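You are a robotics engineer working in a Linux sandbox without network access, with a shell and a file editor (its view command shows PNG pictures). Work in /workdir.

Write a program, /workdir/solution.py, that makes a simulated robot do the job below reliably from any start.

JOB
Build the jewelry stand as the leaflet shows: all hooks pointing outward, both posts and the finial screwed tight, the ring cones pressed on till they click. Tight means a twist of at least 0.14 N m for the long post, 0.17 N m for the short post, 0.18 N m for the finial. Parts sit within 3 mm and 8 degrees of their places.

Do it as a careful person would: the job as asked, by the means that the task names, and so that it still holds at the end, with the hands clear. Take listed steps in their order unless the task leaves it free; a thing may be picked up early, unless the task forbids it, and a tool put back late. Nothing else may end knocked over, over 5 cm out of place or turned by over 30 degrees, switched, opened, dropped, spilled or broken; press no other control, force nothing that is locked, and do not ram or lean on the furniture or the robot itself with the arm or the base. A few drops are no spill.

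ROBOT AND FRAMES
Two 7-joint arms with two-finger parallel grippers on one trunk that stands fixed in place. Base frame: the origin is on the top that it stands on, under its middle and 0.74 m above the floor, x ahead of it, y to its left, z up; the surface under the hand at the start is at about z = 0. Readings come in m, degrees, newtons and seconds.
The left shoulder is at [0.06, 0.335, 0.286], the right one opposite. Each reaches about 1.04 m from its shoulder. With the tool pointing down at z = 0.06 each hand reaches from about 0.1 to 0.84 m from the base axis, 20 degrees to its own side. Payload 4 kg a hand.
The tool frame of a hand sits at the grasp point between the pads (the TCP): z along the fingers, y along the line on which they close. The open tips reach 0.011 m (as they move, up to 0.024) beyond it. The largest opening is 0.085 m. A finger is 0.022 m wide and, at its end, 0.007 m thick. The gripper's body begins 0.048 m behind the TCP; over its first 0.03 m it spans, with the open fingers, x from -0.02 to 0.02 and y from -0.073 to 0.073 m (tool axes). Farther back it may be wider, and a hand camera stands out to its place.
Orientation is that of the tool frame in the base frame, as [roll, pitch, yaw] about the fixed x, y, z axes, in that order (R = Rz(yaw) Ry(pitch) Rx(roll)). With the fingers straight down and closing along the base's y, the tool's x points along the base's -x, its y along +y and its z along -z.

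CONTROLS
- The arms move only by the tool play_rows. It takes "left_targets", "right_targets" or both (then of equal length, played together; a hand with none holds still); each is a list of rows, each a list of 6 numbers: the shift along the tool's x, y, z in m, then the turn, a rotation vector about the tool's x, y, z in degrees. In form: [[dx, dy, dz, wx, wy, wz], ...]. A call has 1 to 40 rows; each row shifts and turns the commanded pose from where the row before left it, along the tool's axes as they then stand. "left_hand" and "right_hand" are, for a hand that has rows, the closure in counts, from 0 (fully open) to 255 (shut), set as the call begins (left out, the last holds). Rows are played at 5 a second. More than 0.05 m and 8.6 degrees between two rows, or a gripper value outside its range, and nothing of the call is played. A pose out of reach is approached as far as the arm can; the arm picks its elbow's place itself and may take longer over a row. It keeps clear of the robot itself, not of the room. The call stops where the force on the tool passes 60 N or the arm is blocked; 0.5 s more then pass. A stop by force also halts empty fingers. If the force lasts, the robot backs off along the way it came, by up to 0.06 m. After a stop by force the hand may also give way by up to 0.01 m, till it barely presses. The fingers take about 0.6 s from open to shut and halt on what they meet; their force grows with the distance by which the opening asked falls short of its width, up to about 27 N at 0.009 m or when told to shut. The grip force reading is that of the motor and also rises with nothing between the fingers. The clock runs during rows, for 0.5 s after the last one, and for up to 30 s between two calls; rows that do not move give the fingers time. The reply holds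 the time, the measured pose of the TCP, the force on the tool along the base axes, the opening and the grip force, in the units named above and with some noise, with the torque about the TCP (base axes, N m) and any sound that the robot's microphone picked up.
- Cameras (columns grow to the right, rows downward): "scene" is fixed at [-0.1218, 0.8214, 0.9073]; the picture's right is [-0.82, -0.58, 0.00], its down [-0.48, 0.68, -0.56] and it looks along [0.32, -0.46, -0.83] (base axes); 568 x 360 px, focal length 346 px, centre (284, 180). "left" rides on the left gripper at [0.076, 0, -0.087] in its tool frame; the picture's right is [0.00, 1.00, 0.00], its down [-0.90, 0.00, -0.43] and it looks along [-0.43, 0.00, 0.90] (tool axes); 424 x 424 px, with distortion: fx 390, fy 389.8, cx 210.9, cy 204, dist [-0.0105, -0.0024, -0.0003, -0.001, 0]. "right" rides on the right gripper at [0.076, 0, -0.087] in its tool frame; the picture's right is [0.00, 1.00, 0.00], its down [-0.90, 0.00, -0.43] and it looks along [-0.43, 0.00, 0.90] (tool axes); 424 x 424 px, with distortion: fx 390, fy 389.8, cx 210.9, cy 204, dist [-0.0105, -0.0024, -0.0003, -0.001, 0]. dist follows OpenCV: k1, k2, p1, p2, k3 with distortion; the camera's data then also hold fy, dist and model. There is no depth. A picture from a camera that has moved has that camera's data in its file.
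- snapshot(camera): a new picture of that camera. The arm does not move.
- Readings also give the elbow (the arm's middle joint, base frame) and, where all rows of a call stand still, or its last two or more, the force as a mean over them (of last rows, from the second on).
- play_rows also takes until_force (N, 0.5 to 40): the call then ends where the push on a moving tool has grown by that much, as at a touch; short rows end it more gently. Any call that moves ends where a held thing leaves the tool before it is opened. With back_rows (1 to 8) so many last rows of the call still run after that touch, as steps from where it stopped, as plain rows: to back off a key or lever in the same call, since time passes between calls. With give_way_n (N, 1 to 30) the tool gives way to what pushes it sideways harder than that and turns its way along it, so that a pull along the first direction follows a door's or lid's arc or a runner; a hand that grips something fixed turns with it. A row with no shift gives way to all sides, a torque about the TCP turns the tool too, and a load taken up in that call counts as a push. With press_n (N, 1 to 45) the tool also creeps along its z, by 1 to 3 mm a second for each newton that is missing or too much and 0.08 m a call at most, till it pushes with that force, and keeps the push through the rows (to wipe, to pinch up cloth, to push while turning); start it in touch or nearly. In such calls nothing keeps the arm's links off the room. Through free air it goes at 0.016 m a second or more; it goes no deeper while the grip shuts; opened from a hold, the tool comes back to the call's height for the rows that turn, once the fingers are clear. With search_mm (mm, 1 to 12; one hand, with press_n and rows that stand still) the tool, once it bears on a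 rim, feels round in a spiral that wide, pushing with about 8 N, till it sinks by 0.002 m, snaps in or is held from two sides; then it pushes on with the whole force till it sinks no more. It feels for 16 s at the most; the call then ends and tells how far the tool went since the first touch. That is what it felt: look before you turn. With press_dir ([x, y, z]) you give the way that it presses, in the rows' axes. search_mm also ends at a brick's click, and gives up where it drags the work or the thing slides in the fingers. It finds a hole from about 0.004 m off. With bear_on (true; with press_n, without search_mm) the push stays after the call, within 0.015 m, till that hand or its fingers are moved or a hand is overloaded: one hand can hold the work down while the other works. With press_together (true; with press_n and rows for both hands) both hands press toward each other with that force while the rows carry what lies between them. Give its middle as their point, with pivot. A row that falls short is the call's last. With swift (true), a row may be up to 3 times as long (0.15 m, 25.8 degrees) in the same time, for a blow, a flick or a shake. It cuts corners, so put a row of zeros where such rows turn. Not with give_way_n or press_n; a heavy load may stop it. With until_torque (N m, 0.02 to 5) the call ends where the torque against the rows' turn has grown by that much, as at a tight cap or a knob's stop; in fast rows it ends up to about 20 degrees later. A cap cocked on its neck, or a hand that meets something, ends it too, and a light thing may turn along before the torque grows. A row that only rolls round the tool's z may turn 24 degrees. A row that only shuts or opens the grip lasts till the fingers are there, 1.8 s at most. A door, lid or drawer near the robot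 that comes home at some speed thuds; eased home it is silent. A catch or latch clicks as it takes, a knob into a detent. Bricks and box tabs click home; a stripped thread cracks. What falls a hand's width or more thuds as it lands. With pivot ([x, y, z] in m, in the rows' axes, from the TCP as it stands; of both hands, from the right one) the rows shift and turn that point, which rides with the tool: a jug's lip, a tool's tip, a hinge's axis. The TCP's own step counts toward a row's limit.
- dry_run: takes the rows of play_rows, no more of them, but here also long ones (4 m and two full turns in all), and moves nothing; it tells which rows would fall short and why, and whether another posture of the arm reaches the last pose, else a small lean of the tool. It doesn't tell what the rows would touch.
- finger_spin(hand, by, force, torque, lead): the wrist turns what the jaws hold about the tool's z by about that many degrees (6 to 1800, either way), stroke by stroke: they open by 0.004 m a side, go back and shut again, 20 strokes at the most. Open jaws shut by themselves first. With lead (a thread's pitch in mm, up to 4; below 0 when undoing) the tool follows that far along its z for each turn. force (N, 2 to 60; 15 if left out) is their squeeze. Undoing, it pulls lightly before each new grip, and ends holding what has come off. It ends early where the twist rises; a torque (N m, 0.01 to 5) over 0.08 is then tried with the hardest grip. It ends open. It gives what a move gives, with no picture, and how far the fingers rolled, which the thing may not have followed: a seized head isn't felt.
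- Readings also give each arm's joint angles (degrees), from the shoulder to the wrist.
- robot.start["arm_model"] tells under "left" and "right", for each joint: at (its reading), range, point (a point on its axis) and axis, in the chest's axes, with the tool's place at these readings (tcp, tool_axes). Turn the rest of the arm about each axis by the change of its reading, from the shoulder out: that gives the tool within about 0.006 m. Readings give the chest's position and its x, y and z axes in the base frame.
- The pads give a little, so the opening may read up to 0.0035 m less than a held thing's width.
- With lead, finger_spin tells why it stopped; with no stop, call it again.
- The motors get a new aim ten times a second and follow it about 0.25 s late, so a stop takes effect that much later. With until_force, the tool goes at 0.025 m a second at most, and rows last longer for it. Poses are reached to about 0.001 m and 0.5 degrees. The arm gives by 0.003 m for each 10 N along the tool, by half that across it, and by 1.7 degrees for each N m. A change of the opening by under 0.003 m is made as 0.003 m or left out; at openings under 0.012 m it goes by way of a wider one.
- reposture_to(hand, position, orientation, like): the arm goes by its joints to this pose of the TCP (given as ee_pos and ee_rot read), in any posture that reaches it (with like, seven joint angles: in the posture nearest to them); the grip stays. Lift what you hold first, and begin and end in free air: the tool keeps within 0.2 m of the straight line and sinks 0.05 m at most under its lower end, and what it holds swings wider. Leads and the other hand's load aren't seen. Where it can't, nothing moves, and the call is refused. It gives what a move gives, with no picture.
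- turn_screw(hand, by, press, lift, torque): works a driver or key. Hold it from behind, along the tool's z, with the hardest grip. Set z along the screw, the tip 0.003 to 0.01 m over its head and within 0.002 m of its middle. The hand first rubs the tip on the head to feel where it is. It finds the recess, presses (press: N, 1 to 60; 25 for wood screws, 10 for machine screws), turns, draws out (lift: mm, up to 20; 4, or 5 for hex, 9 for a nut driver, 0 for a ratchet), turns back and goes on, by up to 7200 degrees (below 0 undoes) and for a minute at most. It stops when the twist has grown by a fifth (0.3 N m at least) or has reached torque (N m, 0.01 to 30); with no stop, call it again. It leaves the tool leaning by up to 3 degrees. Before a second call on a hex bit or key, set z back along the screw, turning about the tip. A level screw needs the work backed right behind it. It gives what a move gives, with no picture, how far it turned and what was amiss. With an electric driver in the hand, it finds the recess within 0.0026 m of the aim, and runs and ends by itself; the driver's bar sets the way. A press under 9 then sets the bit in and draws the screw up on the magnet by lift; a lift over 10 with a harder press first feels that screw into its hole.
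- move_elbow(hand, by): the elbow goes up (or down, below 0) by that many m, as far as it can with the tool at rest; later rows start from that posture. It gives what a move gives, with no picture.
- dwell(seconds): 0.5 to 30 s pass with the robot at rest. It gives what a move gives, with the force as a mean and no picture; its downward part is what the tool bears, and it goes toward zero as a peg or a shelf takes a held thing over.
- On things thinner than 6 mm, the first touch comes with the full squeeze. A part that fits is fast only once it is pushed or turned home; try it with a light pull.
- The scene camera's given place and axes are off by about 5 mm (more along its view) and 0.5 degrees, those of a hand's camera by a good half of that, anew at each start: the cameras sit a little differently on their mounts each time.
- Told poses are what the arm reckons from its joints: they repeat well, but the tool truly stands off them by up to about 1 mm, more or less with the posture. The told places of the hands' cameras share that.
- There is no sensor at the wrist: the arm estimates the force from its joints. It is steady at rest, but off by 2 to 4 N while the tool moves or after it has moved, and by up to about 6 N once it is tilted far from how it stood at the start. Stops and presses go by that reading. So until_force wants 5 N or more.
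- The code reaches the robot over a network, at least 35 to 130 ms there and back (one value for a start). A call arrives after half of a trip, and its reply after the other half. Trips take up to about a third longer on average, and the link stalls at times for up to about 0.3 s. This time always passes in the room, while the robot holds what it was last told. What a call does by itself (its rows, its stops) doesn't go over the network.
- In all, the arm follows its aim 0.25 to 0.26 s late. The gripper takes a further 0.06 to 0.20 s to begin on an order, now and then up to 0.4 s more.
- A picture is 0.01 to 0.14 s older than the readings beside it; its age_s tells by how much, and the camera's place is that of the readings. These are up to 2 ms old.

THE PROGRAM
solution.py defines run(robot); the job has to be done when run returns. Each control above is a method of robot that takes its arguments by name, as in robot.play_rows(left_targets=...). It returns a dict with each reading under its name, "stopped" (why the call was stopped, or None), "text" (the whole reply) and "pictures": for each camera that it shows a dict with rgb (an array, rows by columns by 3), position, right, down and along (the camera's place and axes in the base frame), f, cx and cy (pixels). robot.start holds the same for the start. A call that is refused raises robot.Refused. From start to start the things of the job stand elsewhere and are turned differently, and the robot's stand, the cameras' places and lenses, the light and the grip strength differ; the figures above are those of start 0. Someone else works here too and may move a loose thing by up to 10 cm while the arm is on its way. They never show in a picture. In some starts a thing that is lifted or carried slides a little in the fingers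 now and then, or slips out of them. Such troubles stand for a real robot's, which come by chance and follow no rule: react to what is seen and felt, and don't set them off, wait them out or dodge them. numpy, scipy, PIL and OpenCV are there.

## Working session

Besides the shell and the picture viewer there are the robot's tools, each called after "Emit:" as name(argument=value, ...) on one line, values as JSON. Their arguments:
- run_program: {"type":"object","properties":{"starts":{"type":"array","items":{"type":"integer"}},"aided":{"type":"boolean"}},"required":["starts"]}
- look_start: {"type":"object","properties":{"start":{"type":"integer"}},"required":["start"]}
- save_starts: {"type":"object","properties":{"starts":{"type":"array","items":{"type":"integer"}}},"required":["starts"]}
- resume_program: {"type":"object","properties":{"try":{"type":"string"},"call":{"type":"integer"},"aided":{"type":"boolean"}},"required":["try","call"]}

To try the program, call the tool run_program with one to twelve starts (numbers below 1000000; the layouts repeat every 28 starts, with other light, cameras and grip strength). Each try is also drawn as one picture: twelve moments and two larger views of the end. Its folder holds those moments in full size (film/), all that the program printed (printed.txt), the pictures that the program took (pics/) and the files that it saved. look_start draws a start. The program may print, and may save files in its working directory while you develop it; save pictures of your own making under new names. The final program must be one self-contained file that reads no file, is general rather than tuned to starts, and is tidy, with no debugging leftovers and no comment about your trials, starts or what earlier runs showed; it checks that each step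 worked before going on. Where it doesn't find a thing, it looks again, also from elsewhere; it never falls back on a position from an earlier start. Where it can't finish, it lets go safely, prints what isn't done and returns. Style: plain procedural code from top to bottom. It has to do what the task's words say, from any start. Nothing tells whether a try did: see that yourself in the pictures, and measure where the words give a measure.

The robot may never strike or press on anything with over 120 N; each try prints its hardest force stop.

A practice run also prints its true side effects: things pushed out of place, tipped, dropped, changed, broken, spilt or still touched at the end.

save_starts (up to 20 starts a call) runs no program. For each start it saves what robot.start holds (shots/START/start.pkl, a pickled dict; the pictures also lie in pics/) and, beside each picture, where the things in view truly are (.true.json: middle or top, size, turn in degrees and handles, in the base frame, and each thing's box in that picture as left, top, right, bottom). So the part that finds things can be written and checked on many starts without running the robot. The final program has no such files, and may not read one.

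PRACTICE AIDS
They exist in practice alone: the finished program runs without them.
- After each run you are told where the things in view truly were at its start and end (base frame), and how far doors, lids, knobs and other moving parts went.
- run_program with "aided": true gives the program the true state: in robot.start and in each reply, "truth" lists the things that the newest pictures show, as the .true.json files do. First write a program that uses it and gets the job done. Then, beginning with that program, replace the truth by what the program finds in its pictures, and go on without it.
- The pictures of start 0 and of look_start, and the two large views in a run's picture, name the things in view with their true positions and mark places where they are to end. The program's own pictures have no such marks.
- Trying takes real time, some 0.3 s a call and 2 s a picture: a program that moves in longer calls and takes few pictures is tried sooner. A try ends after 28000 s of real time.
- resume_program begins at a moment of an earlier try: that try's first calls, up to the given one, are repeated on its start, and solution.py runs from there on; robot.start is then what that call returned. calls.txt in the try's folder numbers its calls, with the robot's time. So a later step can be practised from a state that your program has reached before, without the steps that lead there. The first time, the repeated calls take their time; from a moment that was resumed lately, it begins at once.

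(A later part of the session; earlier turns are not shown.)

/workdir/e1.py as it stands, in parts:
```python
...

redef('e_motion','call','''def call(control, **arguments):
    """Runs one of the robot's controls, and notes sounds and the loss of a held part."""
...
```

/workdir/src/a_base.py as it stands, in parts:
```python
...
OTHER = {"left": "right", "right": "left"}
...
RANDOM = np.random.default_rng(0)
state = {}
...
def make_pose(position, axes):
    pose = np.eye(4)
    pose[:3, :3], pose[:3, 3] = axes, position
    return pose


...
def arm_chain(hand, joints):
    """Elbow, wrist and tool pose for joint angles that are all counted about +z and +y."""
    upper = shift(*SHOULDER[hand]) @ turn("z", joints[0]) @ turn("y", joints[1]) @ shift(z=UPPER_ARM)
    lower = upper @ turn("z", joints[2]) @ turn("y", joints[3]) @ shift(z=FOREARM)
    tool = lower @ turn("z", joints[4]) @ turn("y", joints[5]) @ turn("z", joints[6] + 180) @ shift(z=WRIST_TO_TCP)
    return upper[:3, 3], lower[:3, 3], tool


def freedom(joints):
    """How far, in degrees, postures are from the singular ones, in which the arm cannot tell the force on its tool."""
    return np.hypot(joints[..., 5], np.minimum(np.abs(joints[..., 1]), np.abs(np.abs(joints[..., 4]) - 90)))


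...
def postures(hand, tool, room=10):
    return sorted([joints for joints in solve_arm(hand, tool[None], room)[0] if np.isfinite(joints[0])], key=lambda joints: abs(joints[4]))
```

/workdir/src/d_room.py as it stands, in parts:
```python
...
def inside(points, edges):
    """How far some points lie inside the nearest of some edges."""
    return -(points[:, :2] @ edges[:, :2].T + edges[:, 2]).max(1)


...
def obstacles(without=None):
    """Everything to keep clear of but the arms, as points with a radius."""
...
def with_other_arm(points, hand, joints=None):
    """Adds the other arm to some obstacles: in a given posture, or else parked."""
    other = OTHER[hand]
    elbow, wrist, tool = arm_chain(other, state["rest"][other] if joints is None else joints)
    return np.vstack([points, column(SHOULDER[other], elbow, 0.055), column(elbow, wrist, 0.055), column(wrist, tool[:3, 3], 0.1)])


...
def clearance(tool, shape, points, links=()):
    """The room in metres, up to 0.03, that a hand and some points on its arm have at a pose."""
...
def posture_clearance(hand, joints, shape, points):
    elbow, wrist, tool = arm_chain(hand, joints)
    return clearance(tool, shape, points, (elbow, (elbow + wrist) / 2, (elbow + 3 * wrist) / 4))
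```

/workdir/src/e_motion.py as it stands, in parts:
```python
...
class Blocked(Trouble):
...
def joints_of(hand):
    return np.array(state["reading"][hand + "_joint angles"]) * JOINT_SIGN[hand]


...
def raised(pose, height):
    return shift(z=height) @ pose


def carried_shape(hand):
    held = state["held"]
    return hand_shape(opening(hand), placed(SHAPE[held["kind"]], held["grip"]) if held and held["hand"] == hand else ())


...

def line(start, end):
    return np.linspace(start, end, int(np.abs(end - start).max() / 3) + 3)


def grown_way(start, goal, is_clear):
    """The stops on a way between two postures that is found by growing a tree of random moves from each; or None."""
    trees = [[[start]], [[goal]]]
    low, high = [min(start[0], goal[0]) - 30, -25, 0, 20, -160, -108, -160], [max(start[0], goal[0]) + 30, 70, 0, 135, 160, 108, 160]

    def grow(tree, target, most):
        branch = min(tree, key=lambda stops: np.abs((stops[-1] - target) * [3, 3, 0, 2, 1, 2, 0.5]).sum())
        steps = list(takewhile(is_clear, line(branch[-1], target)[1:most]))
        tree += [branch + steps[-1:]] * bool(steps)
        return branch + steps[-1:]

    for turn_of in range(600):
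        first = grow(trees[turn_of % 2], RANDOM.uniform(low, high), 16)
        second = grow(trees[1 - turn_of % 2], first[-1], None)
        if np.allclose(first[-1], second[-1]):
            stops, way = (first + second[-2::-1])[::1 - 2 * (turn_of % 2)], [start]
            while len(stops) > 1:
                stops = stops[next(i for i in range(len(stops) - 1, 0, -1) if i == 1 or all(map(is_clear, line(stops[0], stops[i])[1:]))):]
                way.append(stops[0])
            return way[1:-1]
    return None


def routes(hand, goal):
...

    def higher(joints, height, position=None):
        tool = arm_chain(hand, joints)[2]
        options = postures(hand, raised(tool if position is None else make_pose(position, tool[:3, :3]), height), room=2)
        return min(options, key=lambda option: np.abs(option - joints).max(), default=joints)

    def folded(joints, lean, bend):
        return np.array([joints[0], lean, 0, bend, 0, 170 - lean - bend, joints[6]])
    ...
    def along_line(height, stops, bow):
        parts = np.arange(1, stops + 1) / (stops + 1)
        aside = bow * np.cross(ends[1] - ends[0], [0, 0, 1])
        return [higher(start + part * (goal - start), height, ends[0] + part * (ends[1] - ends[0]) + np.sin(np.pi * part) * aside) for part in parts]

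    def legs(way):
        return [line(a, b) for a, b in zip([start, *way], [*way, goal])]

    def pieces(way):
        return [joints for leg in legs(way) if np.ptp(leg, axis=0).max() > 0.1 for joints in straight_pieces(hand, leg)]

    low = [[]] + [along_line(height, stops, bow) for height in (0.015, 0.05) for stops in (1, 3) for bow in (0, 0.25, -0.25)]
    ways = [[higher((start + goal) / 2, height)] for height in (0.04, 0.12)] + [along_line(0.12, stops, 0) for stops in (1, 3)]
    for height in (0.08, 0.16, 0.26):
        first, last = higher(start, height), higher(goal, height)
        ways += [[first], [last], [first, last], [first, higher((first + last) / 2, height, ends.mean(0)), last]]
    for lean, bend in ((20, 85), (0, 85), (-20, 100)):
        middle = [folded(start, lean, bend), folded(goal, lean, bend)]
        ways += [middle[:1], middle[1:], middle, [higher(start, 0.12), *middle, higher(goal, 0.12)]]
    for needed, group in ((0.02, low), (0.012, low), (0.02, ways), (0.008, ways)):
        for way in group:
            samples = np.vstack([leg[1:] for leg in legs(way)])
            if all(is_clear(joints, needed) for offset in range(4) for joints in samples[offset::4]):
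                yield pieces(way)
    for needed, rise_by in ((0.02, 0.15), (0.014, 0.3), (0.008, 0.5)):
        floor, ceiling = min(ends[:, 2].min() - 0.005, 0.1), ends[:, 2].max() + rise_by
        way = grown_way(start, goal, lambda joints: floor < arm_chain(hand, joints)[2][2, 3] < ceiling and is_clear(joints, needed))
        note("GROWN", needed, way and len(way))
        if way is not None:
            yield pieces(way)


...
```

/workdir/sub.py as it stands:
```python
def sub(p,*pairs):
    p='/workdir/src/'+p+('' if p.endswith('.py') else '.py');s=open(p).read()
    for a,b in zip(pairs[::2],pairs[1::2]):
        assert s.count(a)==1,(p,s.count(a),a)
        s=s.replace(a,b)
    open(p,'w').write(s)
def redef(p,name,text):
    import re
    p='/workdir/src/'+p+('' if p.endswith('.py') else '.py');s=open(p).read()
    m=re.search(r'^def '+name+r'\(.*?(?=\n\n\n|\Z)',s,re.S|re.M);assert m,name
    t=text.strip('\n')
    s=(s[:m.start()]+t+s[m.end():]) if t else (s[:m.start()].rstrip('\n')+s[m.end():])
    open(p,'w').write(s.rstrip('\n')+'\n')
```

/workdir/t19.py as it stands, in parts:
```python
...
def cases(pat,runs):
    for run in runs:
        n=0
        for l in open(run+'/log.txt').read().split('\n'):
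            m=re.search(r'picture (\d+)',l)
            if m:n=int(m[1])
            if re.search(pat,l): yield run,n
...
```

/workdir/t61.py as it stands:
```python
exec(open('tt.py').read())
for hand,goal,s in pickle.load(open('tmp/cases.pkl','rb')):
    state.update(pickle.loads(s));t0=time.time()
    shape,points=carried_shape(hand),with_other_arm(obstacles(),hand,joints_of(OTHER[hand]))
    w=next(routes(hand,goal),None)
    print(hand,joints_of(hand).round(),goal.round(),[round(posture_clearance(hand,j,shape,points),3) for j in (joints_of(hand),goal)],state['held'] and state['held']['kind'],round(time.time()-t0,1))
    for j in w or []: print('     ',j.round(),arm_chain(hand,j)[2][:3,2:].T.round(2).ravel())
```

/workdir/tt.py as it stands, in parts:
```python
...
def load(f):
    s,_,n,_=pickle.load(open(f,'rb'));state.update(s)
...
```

```bash
cd /workdir && cat > t62.py <<'E'
exec(open('tt.py').read())
hand,goal,s=pickle.load(open('tmp/cases.pkl','rb'))[6]
state.update(pickle.loads(s))
shape,points=carried_shape(hand),with_other_arm(obstacles(),hand,joints_of(OTHER[hand]))
print(state['table'].round(2))
st=joints_of(hand)
for tgt in (goal,np.array([-142,0,0,120,48,48,0.]),np.array([-100,20,0,130,20,40,0.])):
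  for j in line(st,tgt)[::2]:
    t=arm_chain(hand,j)[2]
    print(j.round(),t[:3,3].round(2),round(inside(t[None,:3,3],state['edges'])[0],3),round(freedom(j)),round(posture_clearance(hand,j,shape,points),3))
  print()
E
python t62.py
```

```text
[[-0.11 -0.65]
 [ 0.47 -0.65]
 [ 0.6  -0.65]
 [ 0.72 -0.65]
 [ 0.72 -0.65]
 [ 0.73 -0.63]
 [ 0.73 -0.3 ]
 [ 0.73  0.75]
 [ 0.67  0.85]
 [ 0.61  0.85]
 [ 0.38  0.85]
 [-0.12  0.85]
 [-0.12  0.83]
 [-0.12  0.58]
 [-0.13  0.33]
 [-0.13 -0.17]
 [-0.12 -0.56]
 [-0.12 -0.62]
 [-0.12 -0.64]
 [-0.12 -0.65]]
[-142.   38.   -2.  140.   48.   48.    1.] [0.05 0.12 0.08] 0.179 61 0.02
[-137.   38.   -2.  138.   45.   43.    1.] [0.05 0.12 0.06] 0.172 57 0.015
[-131.   39.   -2.  137.   43.   38.    0.] [0.04 0.12 0.04] 0.163 54 0.006
[-125.   39.   -2.  135.   40.   33.    0.] [0.03 0.11 0.03] 0.153 51 -0.019
[-119.   39.   -2.  133.   37.   29.   -0.] [0.02 0.09 0.01] 0.144 48 -0.095
[-114.   39.   -1.  132.   35.   24.   -1.] [0.01 0.07 0.  ] 0.139 46 -0.154
[-108.   40.   -1.  130.   32.   19.   -1.] [ 0.01  0.04 -0.  ] 0.139 44 -0.196
[-102.   40.   -1.  129.   29.   14.   -1.] [ 0.02  0.01 -0.01] 0.145 43 -0.218
[-96.  40.  -1. 127.  26.  10.  -2.] [ 0.04 -0.03 -0.01] 0.161 41 -0.221
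[-90.  41.  -1. 125.  24.   5.  -2.] [ 0.06 -0.07 -0.01] 0.185 41 -0.205
[-85.  41.  -1. 124.  21.   0.  -2.] [ 0.09 -0.11  0.  ] 0.22 41 -0.168
[-79.  41.  -1. 122.  18.  -5.  -3.] [ 0.14 -0.14  0.01] 0.264 42 -0.112
[-73.  42.  -0. 121.  16.  -9.  -3.] [ 0.19 -0.17  0.03] 0.318 43 -0.037
[-67.  42.  -0. 119.  13. -14.  -3.] [ 0.25 -0.19  0.04] 0.379 44 -0.012
[-62.  42.  -0. 118.  10. -19.  -4.] [ 0.32 -0.19  0.06] 0.409 46 0.023
[-56.  42.   0. 116.   8. -24.  -4.] [ 0.39 -0.19  0.09] 0.337 49 0.03

[-142.   38.   -2.  140.   48.   48.    1.] [0.05 0.12 0.08] 0.179 61 0.02
[-142.   32.   -2.  137.   48.   48.    1.] [0.02 0.09 0.1 ] 0.145 58 -0.006
[-142.   27.   -2.  134.   48.   48.    1.] [-0.01  0.07  0.11] 0.111 55 -0.025
[-142.   22.   -1.  131.   48.   48.    1.] [-0.05  0.04  0.14] 0.08 52 -0.021
[-142.   16.   -1.  128.   48.   48.    0.] [-0.07  0.02  0.17] 0.052 50 -0.015
[-142.   11.   -1.  126.   48.   48.    0.] [-0.1  -0.    0.21] 0.028 49 -0.027
[-142.    5.   -0.  123.   48.   48.    0.] [-0.12 -0.02  0.26] 0.009 48 -0.028
[-142.    0.    0.  120.   48.   48.    0.] [-0.13 -0.04  0.31] -0.004 48 -0.042

[-142.   38.   -2.  140.   48.   48.    1.] [0.05 0.12 0.08] 0.179 61 0.02
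[-137.   36.   -2.  139.   45.   47.    1.] [0.06 0.12 0.08] 0.182 59 0.015
[-132.   33.   -2.  137.   41.   46.    1.] [0.06 0.12 0.08] 0.185 57 0.008
[-127.   31.   -1.  136.   38.   45.    1.] [0.06 0.12 0.09] 0.186 54 0.006
[-121.   29.   -1.  135.   34.   44.    1.] [0.06 0.11 0.09] 0.188 52 -0.008
[-116.   27.   -1.  134.   31.   43.    0.] [0.06 0.1  0.09] 0.19 50 -0.038
[-111.   24.   -1.  132.   27.   42.    0.] [0.07 0.09 0.1 ] 0.194 49 -0.04
[-105.   22.   -0.  131.   24.   41.    0.] [0.07 0.08 0.1 ] 0.199 47 -0.039
[-100.   20.    0.  130.   20.   40.    0.] [0.08 0.06 0.11] 0.208 45 -0.022
```

```bash
cd /workdir && python - <<'E'
from sub import *
sub('e_motion','''    for turn_of in range(600):
        first = grow(trees[turn_of % 2], RANDOM.uniform(low, high), 16)
        second = grow(trees[1 - turn_of % 2], first[-1], None)
        if np.allclose(first[-1], second[-1]):
            stops, way = (first + second[-2::-1])[::1 - 2 * (turn_of % 2)], [start]
''','''    for side, boldness in [(0, 1), (1, 1), (0, 0.2), (1, 0.2)] * 300:
        known_stop = trees[side][RANDOM.integers(len(trees[side]))][-1]
        first = grow(trees[side], known_stop + boldness * (RANDOM.uniform(low, high) - known_stop), 16)
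        second = grow(trees[1 - side], first[-1], None)
        if np.allclose(first[-1], second[-1]):
            stops, way = (first + second[-2::-1])[::1 - 2 * side], [start]
''')
E
V=1 python t61.py | grep -v "^      " | cut -c1-150;  V=1 python t61.py | grep -A8 finial
```

```text
GROWN 0.02 2
left [-51.   6.  -3. 110.   0.  63.  -6.] [ 48.  44.   0. 137. 149. -51.   1.] [0.03, np.float64(0.025)] None 1.6
GROWN 0.02 2
left [-77.  78.  -4.  30. -41.  32.  59.] [-91.  36.   0.  91.  48.  55.  72.] [0.03, 0.03] long hook 0.7
GROWN 0.02 1
right [64. 16.  3. 96. -1. 68. 88.] [59. 65.  0. 49. 20. 98. 30.] [0.03, np.float64(0.03)] None 1.1
GROWN 0.02 2
left [ -30.   43.   -1.  114. -110.  -49.   32.] [-41.  50.   0.  56. -31. 108. -44.] [0.03, 0.03] short hook 1.4
GROWN 0.02 3
left [-74.  72.  -2.  44. -58.  31.  78.] [-85.  40.   0.  83.  44.  62.  71.] [0.03, np.float64(0.023)] long hook 0.8
GROWN 0.02 5
right [ -73.   49.   -2.  134. -156.  -56.   -3.] [38. 63.  0. 52. 19. 91. 34.] [np.float64(0.009), 0.03] long hook 1.8
GROWN 0.02 None
GROWN 0.014 None
GROWN 0.008 None
left [-142.   38.   -2.  140.   48.   48.    1.] [-56.  42.   0. 116.   8. -24.  -4.] [np.float64(0.02), 0.03] finial 21.1
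GROWN 0.02 3
right [ 32.   4.   4. 114.   0.  63. -14.] [ -23.   28.    0.  130. -109.  -29.   44.] [np.float64(0.015), 0.03] four-way hub 1.6
GROWN 0.02 2
right [ 64.  31.  -1. 105.   1.  44.  34.] [ -50.   51.    0.  109. -168.  -75.    5.] [0.03, 0.03] None 1.1
GROWN 0.02 4
right [ -58.   50.   -1.  113. -162.  -72.    5.] [-25.  61.   0.  66.   3.  98.   4.] [0.03, 0.03] cone 1.1
GROWN 0.02 1
right [ 95.  48.   3. 100. 102. -44. -47.] [102.  54.   0. 103.  88. -54. -27.] [np.float64(0.005), np.float64(0.006)] None 0.5
left [-142.   38.   -2.  140.   48.   48.    1.] [-56.  42.   0. 116.   8. -24.  -4.] [np.float64(0.02), 0.03] finial 22.9
GROWN 0.02 3
right [ 32.   4.   4. 114.   0.  63. -14.] [ -23.   28.    0.  130. -109.  -29.   44.] [np.float64(0.015), 0.03] four-way hub 1.5
      [ 34.  -1.   3. 100.   4.  55.  -3.] [ 0.31  0.31 -0.9   0.4  -0.05  0.38]
      [ 28.  27.   0. 106.  -8. -24.  29.] [ 0.81  0.49 -0.33  0.68  0.02  0.34]
      [ -5.   8.   0. 128. -51. -35.  42.] [ 0.86  0.38 -0.33  0.6  -0.23  0.37]
      [ -23.   28.    0.  130. -109.  -29.   44.] [ 0.34  0.35 -0.87  0.45 -0.35  0.09]
GROWN 0.02 2
right [ 64.  31.  -1. 105.   1.  44.  34.] [ -50.   51.    0.  109. -168.  -75.    5.] [0.03, 0.03] None 1.0
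```

```bash
cd /workdir && cat > t62.py <<'E'
exec(open('tt.py').read())
hand,goal,s=pickle.load(open('tmp/cases.pkl','rb'))[6]
state.update(pickle.loads(s))
shape,points=carried_shape(hand),with_other_arm(obstacles(),hand,joints_of(OTHER[hand]))
st=joints_of(hand);print(joints_of('right'),state['slab']['pose'][:3,3],state['leaflet'].min(0),state['leaflet'].max(0))
T=arm_chain(hand,st)[2];print(T)
for h in np.arange(0,.4,.03):
  for j in postures(hand,raised(T,h),2)[:1]:
    e,w,t=arm_chain(hand,j)
    print(j.round(),t[:3,3].round(2),round(freedom(j)),round(posture_clearance(hand,j,shape,points),3),round(clearance(t,shape,points),3),w.round(2))
E
python t62.py; grep -n "finial" runs/030_start47/log.txt | head -20
```

```text
[-14.4   0.   -6.1  70.    0.2 100.1 -33.8] [ 0.2409  0.1013 -0.    ] [ 0.4961 -0.1268 -0.0001] [0.6877 0.3078 0.2602]
[[-0.6895  0.2261  0.6881  0.0532]
 [ 0.1595  0.9741 -0.1603  0.1216]
 [-0.7065 -0.0008 -0.7077  0.085 ]
 [ 0.      0.      0.      1.    ]]
[-144.   38.    0.  140.   47.   46.    2.] [0.05 0.12 0.08] 60 0.02 0.02 [-0.16  0.17  0.3 ]
[-144.   32.    0.  139.   43.   51.    9.] [0.05 0.12 0.11] 60 0.021 0.021 [-0.16  0.17  0.33]
[-144.   26.    0.  138.   40.   57.   15.] [0.05 0.12 0.14] 62 0.023 0.023 [-0.16  0.17  0.36]
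[-144.   20.    0.  136.   37.   63.   20.] [0.05 0.12 0.17] 66 0.025 0.025 [-0.16  0.17  0.39]
[-144.   15.    0.  134.   35.   69.   25.] [0.05 0.12 0.2 ] 70 0.029 0.029 [-0.16  0.17  0.42]
[-144.   10.    0.  131.   34.   75.   29.] [0.05 0.12 0.23] 75 0.03 0.03 [-0.16  0.17  0.45]
[-144.    6.    0.  128.   33.   81.   33.] [0.05 0.12 0.26] 81 0.03 0.03 [-0.16  0.17  0.48]
[-144.    3.    0.  125.   32.   86.   37.] [0.05 0.12 0.29] 86 0.03 0.03 [-0.16  0.17  0.51]
[-144.    0.    0.  121.   32.   92.   40.] [0.05 0.12 0.32] 92 0.03 0.03 [-0.16  0.17  0.54]
[-144.   -2.   -0.  117.   32.   97.   43.] [0.05 0.12 0.35] 97 0.03 0.03 [-0.16  0.17  0.57]
[-144.   -4.   -0.  113.   33.  102.   47.] [0.05 0.12 0.38] 102 0.03 0.03 [-0.16  0.17  0.6 ]
[-144.   -5.   -0.  108.   34.  107.   50.] [0.05 0.12 0.41] 107 0.03 0.03 [-0.16  0.17  0.63]
[-144.   -6.   -0.  103.   35.  112.   53.] [0.05 0.12 0.44] 112 0.03 0.03 [-0.16  0.17  0.66]
1206: 1718.9 CHECKPOINT finial 695
1239: 1738.6 CHECKPOINT finial 709
1250: 1745.0 CHECKPOINT finial 711
1251: 1745.0 PLAN finial [('l', [23], 0, 139, [0.08, 0.12]), ('l', [23], 0, 50, [0.4, -0.1]), ('r', [16], 0, 25, [0.4, -0.1]), ('r', [16], 0, 69, [0.24, 0.1])]
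1258: 1759.9 spot finial 0.9111 1.0 [0.0772 0.1171 0.0137]
1264: 1767.3 CHECKPOINT finial 721
1266: 1767.3 CHECKPOINT finial 721
1268: 1767.3 CHECKPOINT finial 721
1270: 1767.3 CHECKPOINT finial 721
1272: 1767.3 CHECKPOINT finial 721
1274: 1767.3 CHECKPOINT finial 721
1276: 1767.3 CHECKPOINT finial 721
1278: 1767.3 CHECKPOINT finial 721
1280: 1767.3 CHECKPOINT finial 721
1282: 1767.3 CHECKPOINT finial 721
1284: 1767.3 CHECKPOINT finial 721
1286: 1767.3 CHECKPOINT finial 721
1288: 1767.3 CHECKPOINT finial 721
1290: 1767.3 CHECKPOINT finial 721
1292: 1767.3 CHECKPOINT finial 721
```

```bash
cd /workdir && sed -n 1250,1258p runs/030_start47/log.txt | cut -c1-160; python - <<'E'
from sub import *
sub('e_motion','''def grown_way(start, goal, is_clear):
    """The stops on a way between two postures that is found by growing a tree of random moves from each; or None."""
''','''def grown_way(hand, start, goal, is_clear):
    """The stops on a way between two postures, found by growing a tree of upward and random moves from each; or None."""
''','''    for side, boldness in''','''    for tree, end in zip(trees, (start, goal)):
        for height in np.arange(0.06, 0.45, 0.06):
            grow(tree, higher(hand, end, height), None)
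    for side, boldness in''','''    def higher(joints, height, position=None):
        tool = arm_chain(hand, joints)[2]
        options = postures(hand, raised(tool if position is None else make_pose(position, tool[:3, :3]), height), room=2)
        return min(options, key=lambda option: np.abs(option - joints).max(), default=joints)

''','','''def line(start, end):''','''def higher(hand, joints, height, position=None):
    """A posture like a given one, with the tool some height above where it is, or above some position."""
    tool = arm_chain(hand, joints)[2]
    options = postures(hand, raised(tool if position is None else make_pose(position, tool[:3, :3]), height), room=2)
    return min(options, key=lambda option: np.abs(option - joints).max(), default=joints)


def line(start, end):''','grown_way(start, goal, lambda','grown_way(hand, start, goal, lambda',
'higher(start + part','higher(hand, start + part','higher((start + goal)','higher(hand, (start + goal)','higher(start, height), higher(goal, height)','higher(hand, start, height), higher(hand, goal, height)',
'higher((first + last)','higher(hand, (first + last)','[higher(start, 0.12), *middle, higher(goal, 0.12)]','[higher(hand, start, 0.12), *middle, higher(hand, goal, 0.12)]')
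E
V=1 python t61.py | grep -B3 -A8 finial | cut -c1-150
```

```text
 1745.0 CHECKPOINT finial 711
 1745.0 PLAN finial [('l', [23], 0, 139, [0.08, 0.12]), ('l', [23], 0, 50, [0.4, -0.1]), ('r', [16], 0, 25, [0.4, -0.1]), ('r', [16], 0, 69, [0.24, 0.1])]
 1749.0   #712 repost l  [0.2109, 0.0751, 0.4848] F [-1.2, -1.5, -1.5] w 0.0851 4.0 
 1750.8   #713 repost l  [0.1813, 0.1475, 0.4314] F [-1.6, -1.7, -0.4] w 0.0851 1.0 
 1755.4   #714 repost l  [-0.1179, 0.2016, 0.4311] F [-2.5, -0.6, -2.5] w 0.0851 5.0 
 1757.9   #715 repost l  [0.0533, 0.1223, 0.2045] F [-2.3, 0.9, 1.1] w 0.0851 0.0 
 1759.9   #716 repost l  [0.0527, 0.1223, 0.0848] F [-0.2, 0.9, 0.2] w 0.0851 1.0 
 1759.9   #717 picture 121 left
 1759.9 spot finial 0.9111 1.0 [0.0772 0.1171 0.0137]
      [38. 63.  0. 52. 19. 91. 34.] [-0.53  0.   -0.85  0.42  0.07  0.08]
GROWN 0.02 None
GROWN 0.014 3
left [-142.   38.   -2.  140.   48.   48.    1.] [-56.  42.   0. 116.   8. -24.  -4.] [np.float64(0.02), 0.03] finial 11.7
      [-144.   26.    0.  138.   40.   57.   15.] [ 0.69 -0.16 -0.71  0.05  0.12  0.14]
      [-129.   -4.    0.  115.   13.   92.   83.] [ 0.41  0.15 -0.9   0.02  0.17  0.32]
      [-79.  -4.   0. 105.   4.  71. -68.] [ 0.09 -0.12 -0.99  0.14  0.02  0.34]
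      [-56.  42.   0. 116.   8. -24.  -4.] [ 0.35 -0.61 -0.71  0.39 -0.19  0.09]
GROWN 0.02 2
right [ 32.   4.   4. 114.   0.  63. -14.] [ -23.   28.    0.  130. -109.  -29.   44.] [np.float64(0.015), 0.03] four-way hub 1.3
      [ 11.  19.   1. 110. -88. -28.  44.] [ 0.58  0.61 -0.54  0.61 -0.06  0.32]
      [ -23.   19.    0.  127. -127.  -35.   66.] [ 0.34  0.35 -0.87  0.45 -0.35  0.15]
```

```bash
cd /workdir && grep -c "NO SNAP" runs/02[2-9]*/log.txt runs/03*/log.txt | grep -v ":0"; grep -h "TWIST" runs/02[2-9]*/log.txt runs/03*/log.txt | awk '{print $3}' | sort | uniq -c; cat sm.sh lg.sh; cat src/f_finding.py; sed -n 28,200p src/g_survey.py
```

```text
    110 0.26
#!/bin/bash
# sm.sh RUN : summary of troubles
for d in runs/$1_*; do echo "== $d"; grep -E "TROUBLE|GAVE|TURN|RESCUE|SQUEEZE|NEIGHB|HUBS|SHOVE|SLAB|NO SNAP|TWIST 0(\.1|\.2[0-5]| |$)|Error|FOUND \{'" $d/log.txt | sed 's/TROUBLE //; s/np.float64//g; s/\([0-9]\.[0-9]\)[0-9]\{3,\}/\1/g; s/^ *\([0-9]*\)\.[0-9]/\1/; s/the //g' | cut -c1-90 | awk '{k=$2 $3 $4 $5 $6 $7; if(k!=p)printf "%s | ",$0; p=k}' | cut -c1-${W:-900}; echo; done
#!/bin/bash
# lg.sh RUN t0 t1 [all]
awk -v a=$2 -v b=$3 '$1+0>=a && $1+0<=b' runs/$1/log.txt | if [ -z "$4" ]; then grep -vE "^ *[0-9.]+   #[0-9]+ (play|repo)|CHECKPOINT seat| at \[| gripped | stand | hub [0-9]"; else cat; fi | cut -c1-${W:-190}


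# ---------------------------------------------------------------- finding things

CERTAIN = 9


def middle_of(thing):
    return apply(thing["pose"], MIDDLE[thing["kind"]])


def is_upright(pose):
    return pose[2, 2] > 0.97


def loose(*kinds):
    return [thing for thing in state["things"] if not thing["fitted"] and thing is not state["held"]
            and (not kinds or thing["kind"] in kinds)]


def known(kind):
    return sum(thing["kind"] == kind for thing in state["things"])


def fitted(*kinds):
    return [thing for thing in state["things"] if thing["fitted"] and (not kinds or thing["kind"] in kinds)]


def solids_of(things):
    return [solid for thing in things for solid in placed(FITTINGS if thing["kind"] == "slab" else SHAPE[thing["kind"]], thing["pose"])]


def usable_pixels(view, covers):
    """The pixels that the fingers, what they hold and some other things leave free."""
    return view["free"] & ~cv2.dilate(silhouette(view, solids_of(covers + [state["held"]] * bool(state["held"]))), disc(5))


def best_overlays(view, evidence, pixel, rests, floor, scale):
    """Slides the outlines of some kinds and resting poses over the evidence round a pixel, and gives their poses, the best first."""
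    small = cv2.resize(evidence, None, fx=scale, fy=scale, interpolation=cv2.INTER_AREA)
    rows, columns = np.nonzero(small > 0.1)
    spot, padded, overlays = back_project(view, pixel, floor + 0.01)[0], np.pad(small, 200), []
    for kind, rest in rests if len(rows) else ():
        period, tries = PERIOD[kind] if is_upright(rest) else 360, []
        for yaw in [0] if kind in ROUND and is_upright(rest) else range(0, period, 15 if period == 360 else 8):
            pose = shift(spot[0], spot[1], floor) @ turn("z", yaw) @ rest
            flats = [(project(view, solid) + 0.5) * scale - 0.5 for solid in placed(SHAPE[kind], pose)]
            low, high = np.floor(np.vstack(flats).min(0)).astype(int), np.ceil(np.vstack(flats).max(0)).astype(int)
            size = np.minimum(high - low + 1, 200)
            corner = np.array([columns.min(), rows.min()]) - size * 2 // 3
            end = np.array([columns.max(), rows.max()]) + size * 2 // 3 + 2
            window = padded[corner[1] + 200:end[1] + 200, corner[0] + 200:end[0] + 200]
            template = paint([flat - low for flat in flats], size[::-1]).astype(np.float32)
            _, gain, _, at = cv2.minMaxLoc(cv2.matchTemplate(window, template, cv2.TM_CCORR))
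            middle = apply(pose, MIDDLE[kind])
            moved = back_project(view, project(view, middle[None]) + (corner + at - low) / scale, middle[2])[0]
            tries.append((gain, kind, shift(*(moved - middle)) @ pose))
        overlays += sorted(tries, key=lambda overlay: -overlay[0])[:2]
    return [(kind, pose) for _, kind, pose in sorted(overlays, key=lambda overlay: -overlay[0])]


def fit_loose(kind, pose, play, *seen):
    """Fits a part to some views, each with its usable pixels: by colour, and metal also by sharp edges, as it mirrors what is round it."""
    pose, match, shown = fit([(view, COLOUR[kind], SHAPE[kind], free) for view, free in seen], pose, play)
    if COLOUR[kind] != "metal":
        return pose, match, shown
    crisp, sharpness, _ = fit([(view, "sharp", SHAPE[kind], free) for view, free in seen], pose, play, reaches=(5, 3, 2))
    if kind == "short hook":
        return crisp, max(sharpness - 0.05, (match + sharpness) / 2), shown
    return pose, (match + sharpness) / 2, shown


def right_metal(view, kind, mask):
    """Whether some pixels have the colour of a part's metal: silver for short hooks, or else brass, unless it glares."""
    brass = (view["brass"] * mask).sum() / max(1, (view["metal"] * mask).sum())
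    glare = (mask * (view["light"] > 1.9)).sum() > 0.2 * mask.sum()
    return COLOUR[kind] != "metal" or (brass < 0.5 if kind == "short hook" else brass > 0.25 or glare)


def judge(view, kind, pose, free, evidence):
    """Fits a resting part to a view and tells how well it explains what is there."""
    pose, match, shown = fit_loose(kind, pose, (6, 6, 0.2, 0.2, 0.2, 10), (view, free))
    mask = silhouette(view, placed(SHAPE[kind], pose))
    ring = cv2.dilate(mask, disc(8)) & ~mask & view["free"]
    ray = view["eye"][:3, 3] - pose[:3, 3]
    distance = np.linalg.norm(ray)
    end_on = kind in ROUND and kind != "dish" and abs(ray @ pose[:3, 2]) > 0.965 * distance
    match *= 1 if right_metal(view, kind, mask) else 0.4
    return {"kind": kind, "pose": pose, "fitted": False, "match": match, "shown": shown, "mask": mask,
            "gain": (evidence * mask).sum(), "green": ((view["table"] + view["wood"]) * ring).sum() / max(1, ring.sum()),
            "trust": match * shown / (0.3 + distance) / (1 + end_on)}


def search(view, colour, free):
    """The parts of one colour that a view shows lying about. What only looks a little like one is noted in the view."""
    found, wanted = [], [kind for kind in SHAPE if COLOUR[kind] == colour and (kind == "slab" or len(fitted(kind)) < COUNT[kind])]
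    left = (view[colour] > 0.4).astype(np.uint8) & free
    if colour != "marble":
        left &= cv2.dilate(bare_table(view), disc(30)) | view["slab"]
    count, labels = cv2.connectedComponents(cv2.dilate(left, disc(3)))
    for label in range(1, count):
        blob = left & (labels == label)
        while blob.any():
            pixel = np.argwhere(blob).mean(0)[::-1]
            spot = back_project(view, pixel, 0.01)[0]
            distance = np.linalg.norm(spot - view["eye"][:3, 3])
            area = blob.sum() * (1000 * distance / view["lens"][0, 0]) ** 2
            kinds = [kind for kind in wanted if area > LEAST_AREA[kind]]
            if not kinds or distance > 0.9 or inside(spot[None], state["edges"])[0] < 0:
                break
            on_slab = colour != "marble" and (np.abs(apply(inverse(state["slab"]["pose"]), spot)[:2]) < [0.145, 0.065]).all()
            evidence = (np.where(left & ~cv2.dilate(blob, disc(2)), 0.3, view[colour]) - 0.3).astype(np.float32) * free
            evidence = np.where(cv2.dilate(blob, disc(4)), evidence, np.minimum(evidence, 0))
            scale = min(1, distance / 0.45) / (5 if colour == "marble" else 1)
            overlays = best_overlays(view, evidence, pixel, [(kind, rest) for kind in kinds for rest in RESTS[kind]], SLAB_TOP * on_slab, scale)
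            judged = [judge(view, kind, pose, free, evidence) for kind, pose in overlays[:8]]
            best = max(judged, key=lambda thing: thing["gain"] * (0.3 + thing["match"]), default=None)
            if best is None or best["gain"] <= 0:
                break
            if best["match"] > 0.55 and best["shown"] > 0.45 and (on_slab or best["green"] > 0.3):
                found.append({key: best[key] for key in ("kind", "pose", "fitted", "match", "shown", "trust")})
            elif on_slab or best["green"] > 0.3:
                view["oddities"] += [(best["match"], kind, middle_of(best)) for kind in kinds if right_metal(view, kind, blob)]
            blob &= ~cv2.dilate(best["mask"], disc(3))
            free = free & ~best["mask"]
    return found


def find_slab(views):
    """The slab's pose; its fittings tell which way round it lies."""
    best = (0.5, None)
    for view in views:
        for thing in search(view, "marble", view["free"]):
            for yaw in (0, 180):
                sights = [(view, "marble", SHAPE["slab"], view["free"]), (view, "brass", FITTINGS, view["free"])]
                pose = fit(sights, thing["pose"] @ turn("z", yaw), (6, 6, 0.2, 0.2, 0.2, 5))[0]
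                _, match, shown = fit([(view, "sharp", FITTINGS, view["free"])], pose, (1, 1, 0.2, 0.2, 0.2, 0.5), reaches=(2,))
                best = max(best, (match * min(1, 0.4 + shown * thing["shown"]), pose), key=lambda option: option[0])
    return best[1]


def same_place(one, other):
    """Whether two findings are of the same part."""
    distance = np.linalg.norm(middle_of(one)[:2] - middle_of(other)[:2])
    if distance > 0.07 or COLOUR[one["kind"]] != COLOUR[other["kind"]]:
        return False
    first, second = [apply(thing["pose"], SKIN[thing["kind"]])[:, :2] for thing in (one, other)]
    return distance < 0.013 or any((cKDTree(a).query(b)[0] < 0.002).mean() > 0.4 for a, b in ((first, second), (second, first)))


def update_things(view):
    """Brings the list of loose parts up to date with a view."""
    for thing in loose():
        pixels = project(view, apply(thing["pose"], SKIN[thing["kind"]]))
        empty = np.maximum(view["table"] + view["wood"], view["slab"] * (thing["kind"] != "short hook") * (1 - view[COLOUR[thing["kind"]]]))
        if pick_pixels(empty * view["free"], pixels).mean() > 0.7:
            forget(thing)
    free, found = usable_pixels(view, fitted()), []
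    for colour in ("teal", "pink", "metal"):
        found += search(view, colour, free)
        free = free & ~cv2.dilate(silhouette(view, solids_of(found)), disc(2))
    for new in found:
        beside = [other["kind"] for other in found if other["kind"] != new["kind"] and same_place(other, new)]
        old = sorted([thing for thing in loose() if thing["kind"] not in beside and same_place(thing, new)], key=lambda thing: -thing["trust"])
        if not old:
            state["things"].append(new)
        elif new["trust"] > 0.85 * old[0]["trust"]:
            old[0].update(new)
            for thing in old[1:]:
                forget(thing)
    map_clutter(view)


def forget(thing):
    """Strikes a part off the list, and notes that it should be looked for near its last place."""
    state["things"] = [other for other in state["things"] if other is not thing]
    state["hints"].append((thing["kind"], middle_of(thing) * [1, 1, 0]))

def lookouts(attempt):
    """High postures all round a shoulder, from which the camera sees the table near it and far from it."""
    return [np.array([swing + 5 * attempt, lean + 6 * attempt, 0, bend - 6 * attempt, 0, 180 - lean - bend - tilt, 0])
            for swing in range(-135, 136, 15) for lean, bend, tilt in ((-28, 108, 12), (-22, 108, 36), (5, 78, 36))]


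def sweep_table(earlier, attempt):
    """Takes pictures from above until they cover the table within reach; what was hidden gets a second picture."""
    cells, views = grid(0.02, 0), []
    reach = cKDTree([SHOULDER[hand][:2] for hand in HANDS]).query(cells[:, :2])[0]
    cells = cells[(reach < 0.8) & (FEET.query(cells[:, :2])[0] > 0.06)]
    need = np.ones(len(cells))
    for hand in HANDS:
        use(hand)
        open_jaws(hand)
        options, shape = lookouts(attempt), hand_shape(OPEN)
        while True:
            wanted = need * (inside(cells, state["edges"]) > 0.03) * (cells[:, 1] > -0.03 if hand == "left" else 1)
            points = with_other_arm(obstacles(), hand)
            gains = [wanted[well_shown(expected_view(hand, arm_chain(hand, joints)[2]), cells)].sum()
                     * (posture_clearance(hand, joints, shape, points) > 0.02) for joints in options]
            if max(gains) < 30:
                break
            best = options.pop(np.argmax([gain / (150 + effort(hand, joints)) for gain, joints in zip(gains, options)]))
            try:
                travel(hand, best)
            except Trouble:
                continue
            views.append(look(hand))
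            widen_table(views[-1])
            hidden = (pick_pixels(views[-1]["pale"], project(views[-1], cells)) > 0) & (need == 1)
            need = np.where(well_shown(views[-1], cells), 0.5 * hidden, need)
        if hand not in state["mount error"]:
            calibrate(hand, earlier + views)
    return views


def look_at(spot, distance, hands=HANDS, row=-0.05):
    """Takes a picture of a spot from a side that has not been used lately. The row tells where in the picture it shall lie."""
    hands, options = [state["held"]["hand"]] if state["held"] else hands, []
    for hand in hands:
        aim = apply(state["mount"][hand], [0, row * distance, distance])
        for yaw in range(0, 360, 20):
            for lean in (0, 12, -12, 24, -30):
                tool = shift(*spot) @ turn("z", yaw) @ turn("y", 180 + lean) @ shift(*-aim)
                eye = apply(tool, state["mount"][hand][:3, 3])
                stale = sum(np.linalg.norm(eye - earlier) < 0.4 * distance for earlier in state["eyes"][-6:])
                options += [(effort(hand, joints) + 4 * abs(lean - 40 * max(row, 0)) + 300 * stale, hand, joints, eye) for joints in postures(hand, tool)]
    points = {hand: with_other_arm(obstacles(), hand) for hand in hands}
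    for _, hand, joints, eye in sorted(options, key=lambda option: option[0]):
        high = points[hand][points[hand][:, 2] > spot[2] + 0.06]
        blocked = (cKDTree(np.linspace(spot, eye, 20)).query(high[:, :3])[0] < high[:, 3] + 0.015).any()
        if not blocked and posture_clearance(hand, joints, OPEN_HAND, points[hand]) > 0.02:
            use(hand)
            travel(hand, joints)
            if not state["held"]:
                open_jaws(hand)
            state["eyes"].append(eye)
            return look(hand)
    raise Trouble("there is no place to look from")


def examine(kind, spot):
    """Looks from two sides for a part that may lie askew or on something."""
    others = [thing for thing in state["things"] if thing["fitted"] or np.linalg.norm(middle_of(thing) - spot) > 0.025]
    seen = [(view, usable_pixels(view, others)) for view in [look_at(spot, 0.28) for _ in range(2)]]
    around = placed([lathe((0, 75), (40, 75))], shift(*spot[:2]))
    near, far = [(view[COLOUR[kind]] * silhouette(view, around) - 0.3).astype(np.float32) * free for view, free in seen]
    attitudes = [turn("y", pitch) @ turn("x", roll) for pitch in (0, 30, -30, 65, -65) for roll in range(0, 360, 45)]
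    if kind in ROUND:
        attitudes = [turn("y", pitch) for pitch in range(0, 181, 15)]
    rests, view, fits = RESTS[kind] + [resting(kind, attitude) for attitude in attitudes], seen[0][0], []
    for _, pose in best_overlays(view, near, project(view, spot[None])[0], [(kind, rest) for rest in rests], 0, 0.6)[:16]:
        ray = view["eye"][:3, 3] - apply(pose, MIDDLE[kind])
        lifted = [shift(*ray * height / ray[2]) @ pose for height in np.arange(-0.008, 0.04, 0.004)]
        pose = max(lifted, key=lambda option: (far * silhouette(seen[1][0], placed(SHAPE[kind], option))).sum())
        fits.append(fit_loose(kind, pose, (4, 4, 4, 10, 10, 10), *seen))
    pose, match, _ = max(fits, key=lambda result: result[1] * (result[2] > 0.5), default=(None, 0, 0))
    note("EXAMINED", kind, match, pose if pose is None else pose[:3, 2:].ravel())
    if match > 0.6 and right_metal(view, kind, silhouette(view, placed(SHAPE[kind], pose))):
        found = {"kind": kind, "pose": pose, "fitted": False, "match": match, "trust": CERTAIN}
        state["things"] = [thing for thing in state["things"] if thing["fitted"] or not same_place(thing, found)] + [found]


def calibrate(hand, views):
    """Finds out how a camera truly sits, from the outline of its own fingers against bare table."""
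    cells = grid(0.02, 0)
    bare = sum(pick_pixels(bare_table(view), project(view, cells)) for view in views) > 0
    reach = np.linalg.norm(cells[:, :2] - SHOULDER[hand][:2], axis=1)
    room = cKDTree(cells[~bare]).query(cells)[0] - np.maximum(reach - 0.55, 0)
    for _ in range(3):
        spot = cells[np.argmax(room)]
        room[np.linalg.norm(cells - spot, axis=1) < 0.1] = -1
        sights, view = [], look_at(spot, 0.42, [hand], row=0.3)
        for width in (0.05, 0.015, None):
            view["eye"] = state["mount"][hand]
            background = cv2.dilate(bare_table(view), disc(40))
            sights.append((view, "finger", pads(view["width"]), background & ~silhouette(view, finger_links(view["width"]))))
            if width:
                set_jaws(hand, width)
                view = look(hand)
        set_jaws(hand, OPEN)
        tool, match, _ = fit(sights, np.eye(4), (4, 4, 4, 0.2, 0.2, 0.2), state["mount"][hand], (20, 14, 8, 4, 3, 2))
        if match > 0.8:
            break
    state["mount error"][hand] = inverse(state["mount"][hand]) @ inverse(tool) @ state["mount"][hand]
    return match


def survey(views):
    """Finds the slab, the leaflet and the parts."""
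    for attempt in range(3):
        views += sweep_table(views, attempt)
        for view in views:
            aim_view(view)
        pose = find_slab(views)
        if pose is not None:
            break
    else:
        raise Trouble("the slab is nowhere to be seen")
    state["slab"] = {"kind": "slab", "pose": pose, "fitted": True}
    state["things"].append(state["slab"])
    map_leaflet(views)
    for view in views:
        aim_view(view)
        update_things(view)
    check_doubtful_things()


def check_doubtful_things():
    """Takes a second look at parts that were poorly seen or of which there seem to be too many."""
    for _ in range(8):
        surplus = [kind for kind in SHAPE if known(kind) > COUNT[kind]]
        doubtful = [thing for thing in loose() if thing.get("looks", 0) < 2 and (thing["trust"] < 0.6 or thing["kind"] in surplus)]
        if not doubtful:
            break
        thing = min(doubtful, key=lambda other: other["trust"])
        thing["looks"] = thing.get("looks", 0) + 1
        trust = thing["trust"]
        update_things(look_at(middle_of(thing), 0.36))
        if thing["trust"] == trust and thing["kind"] in surplus and trust < 0.6:
            forget(thing)
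```

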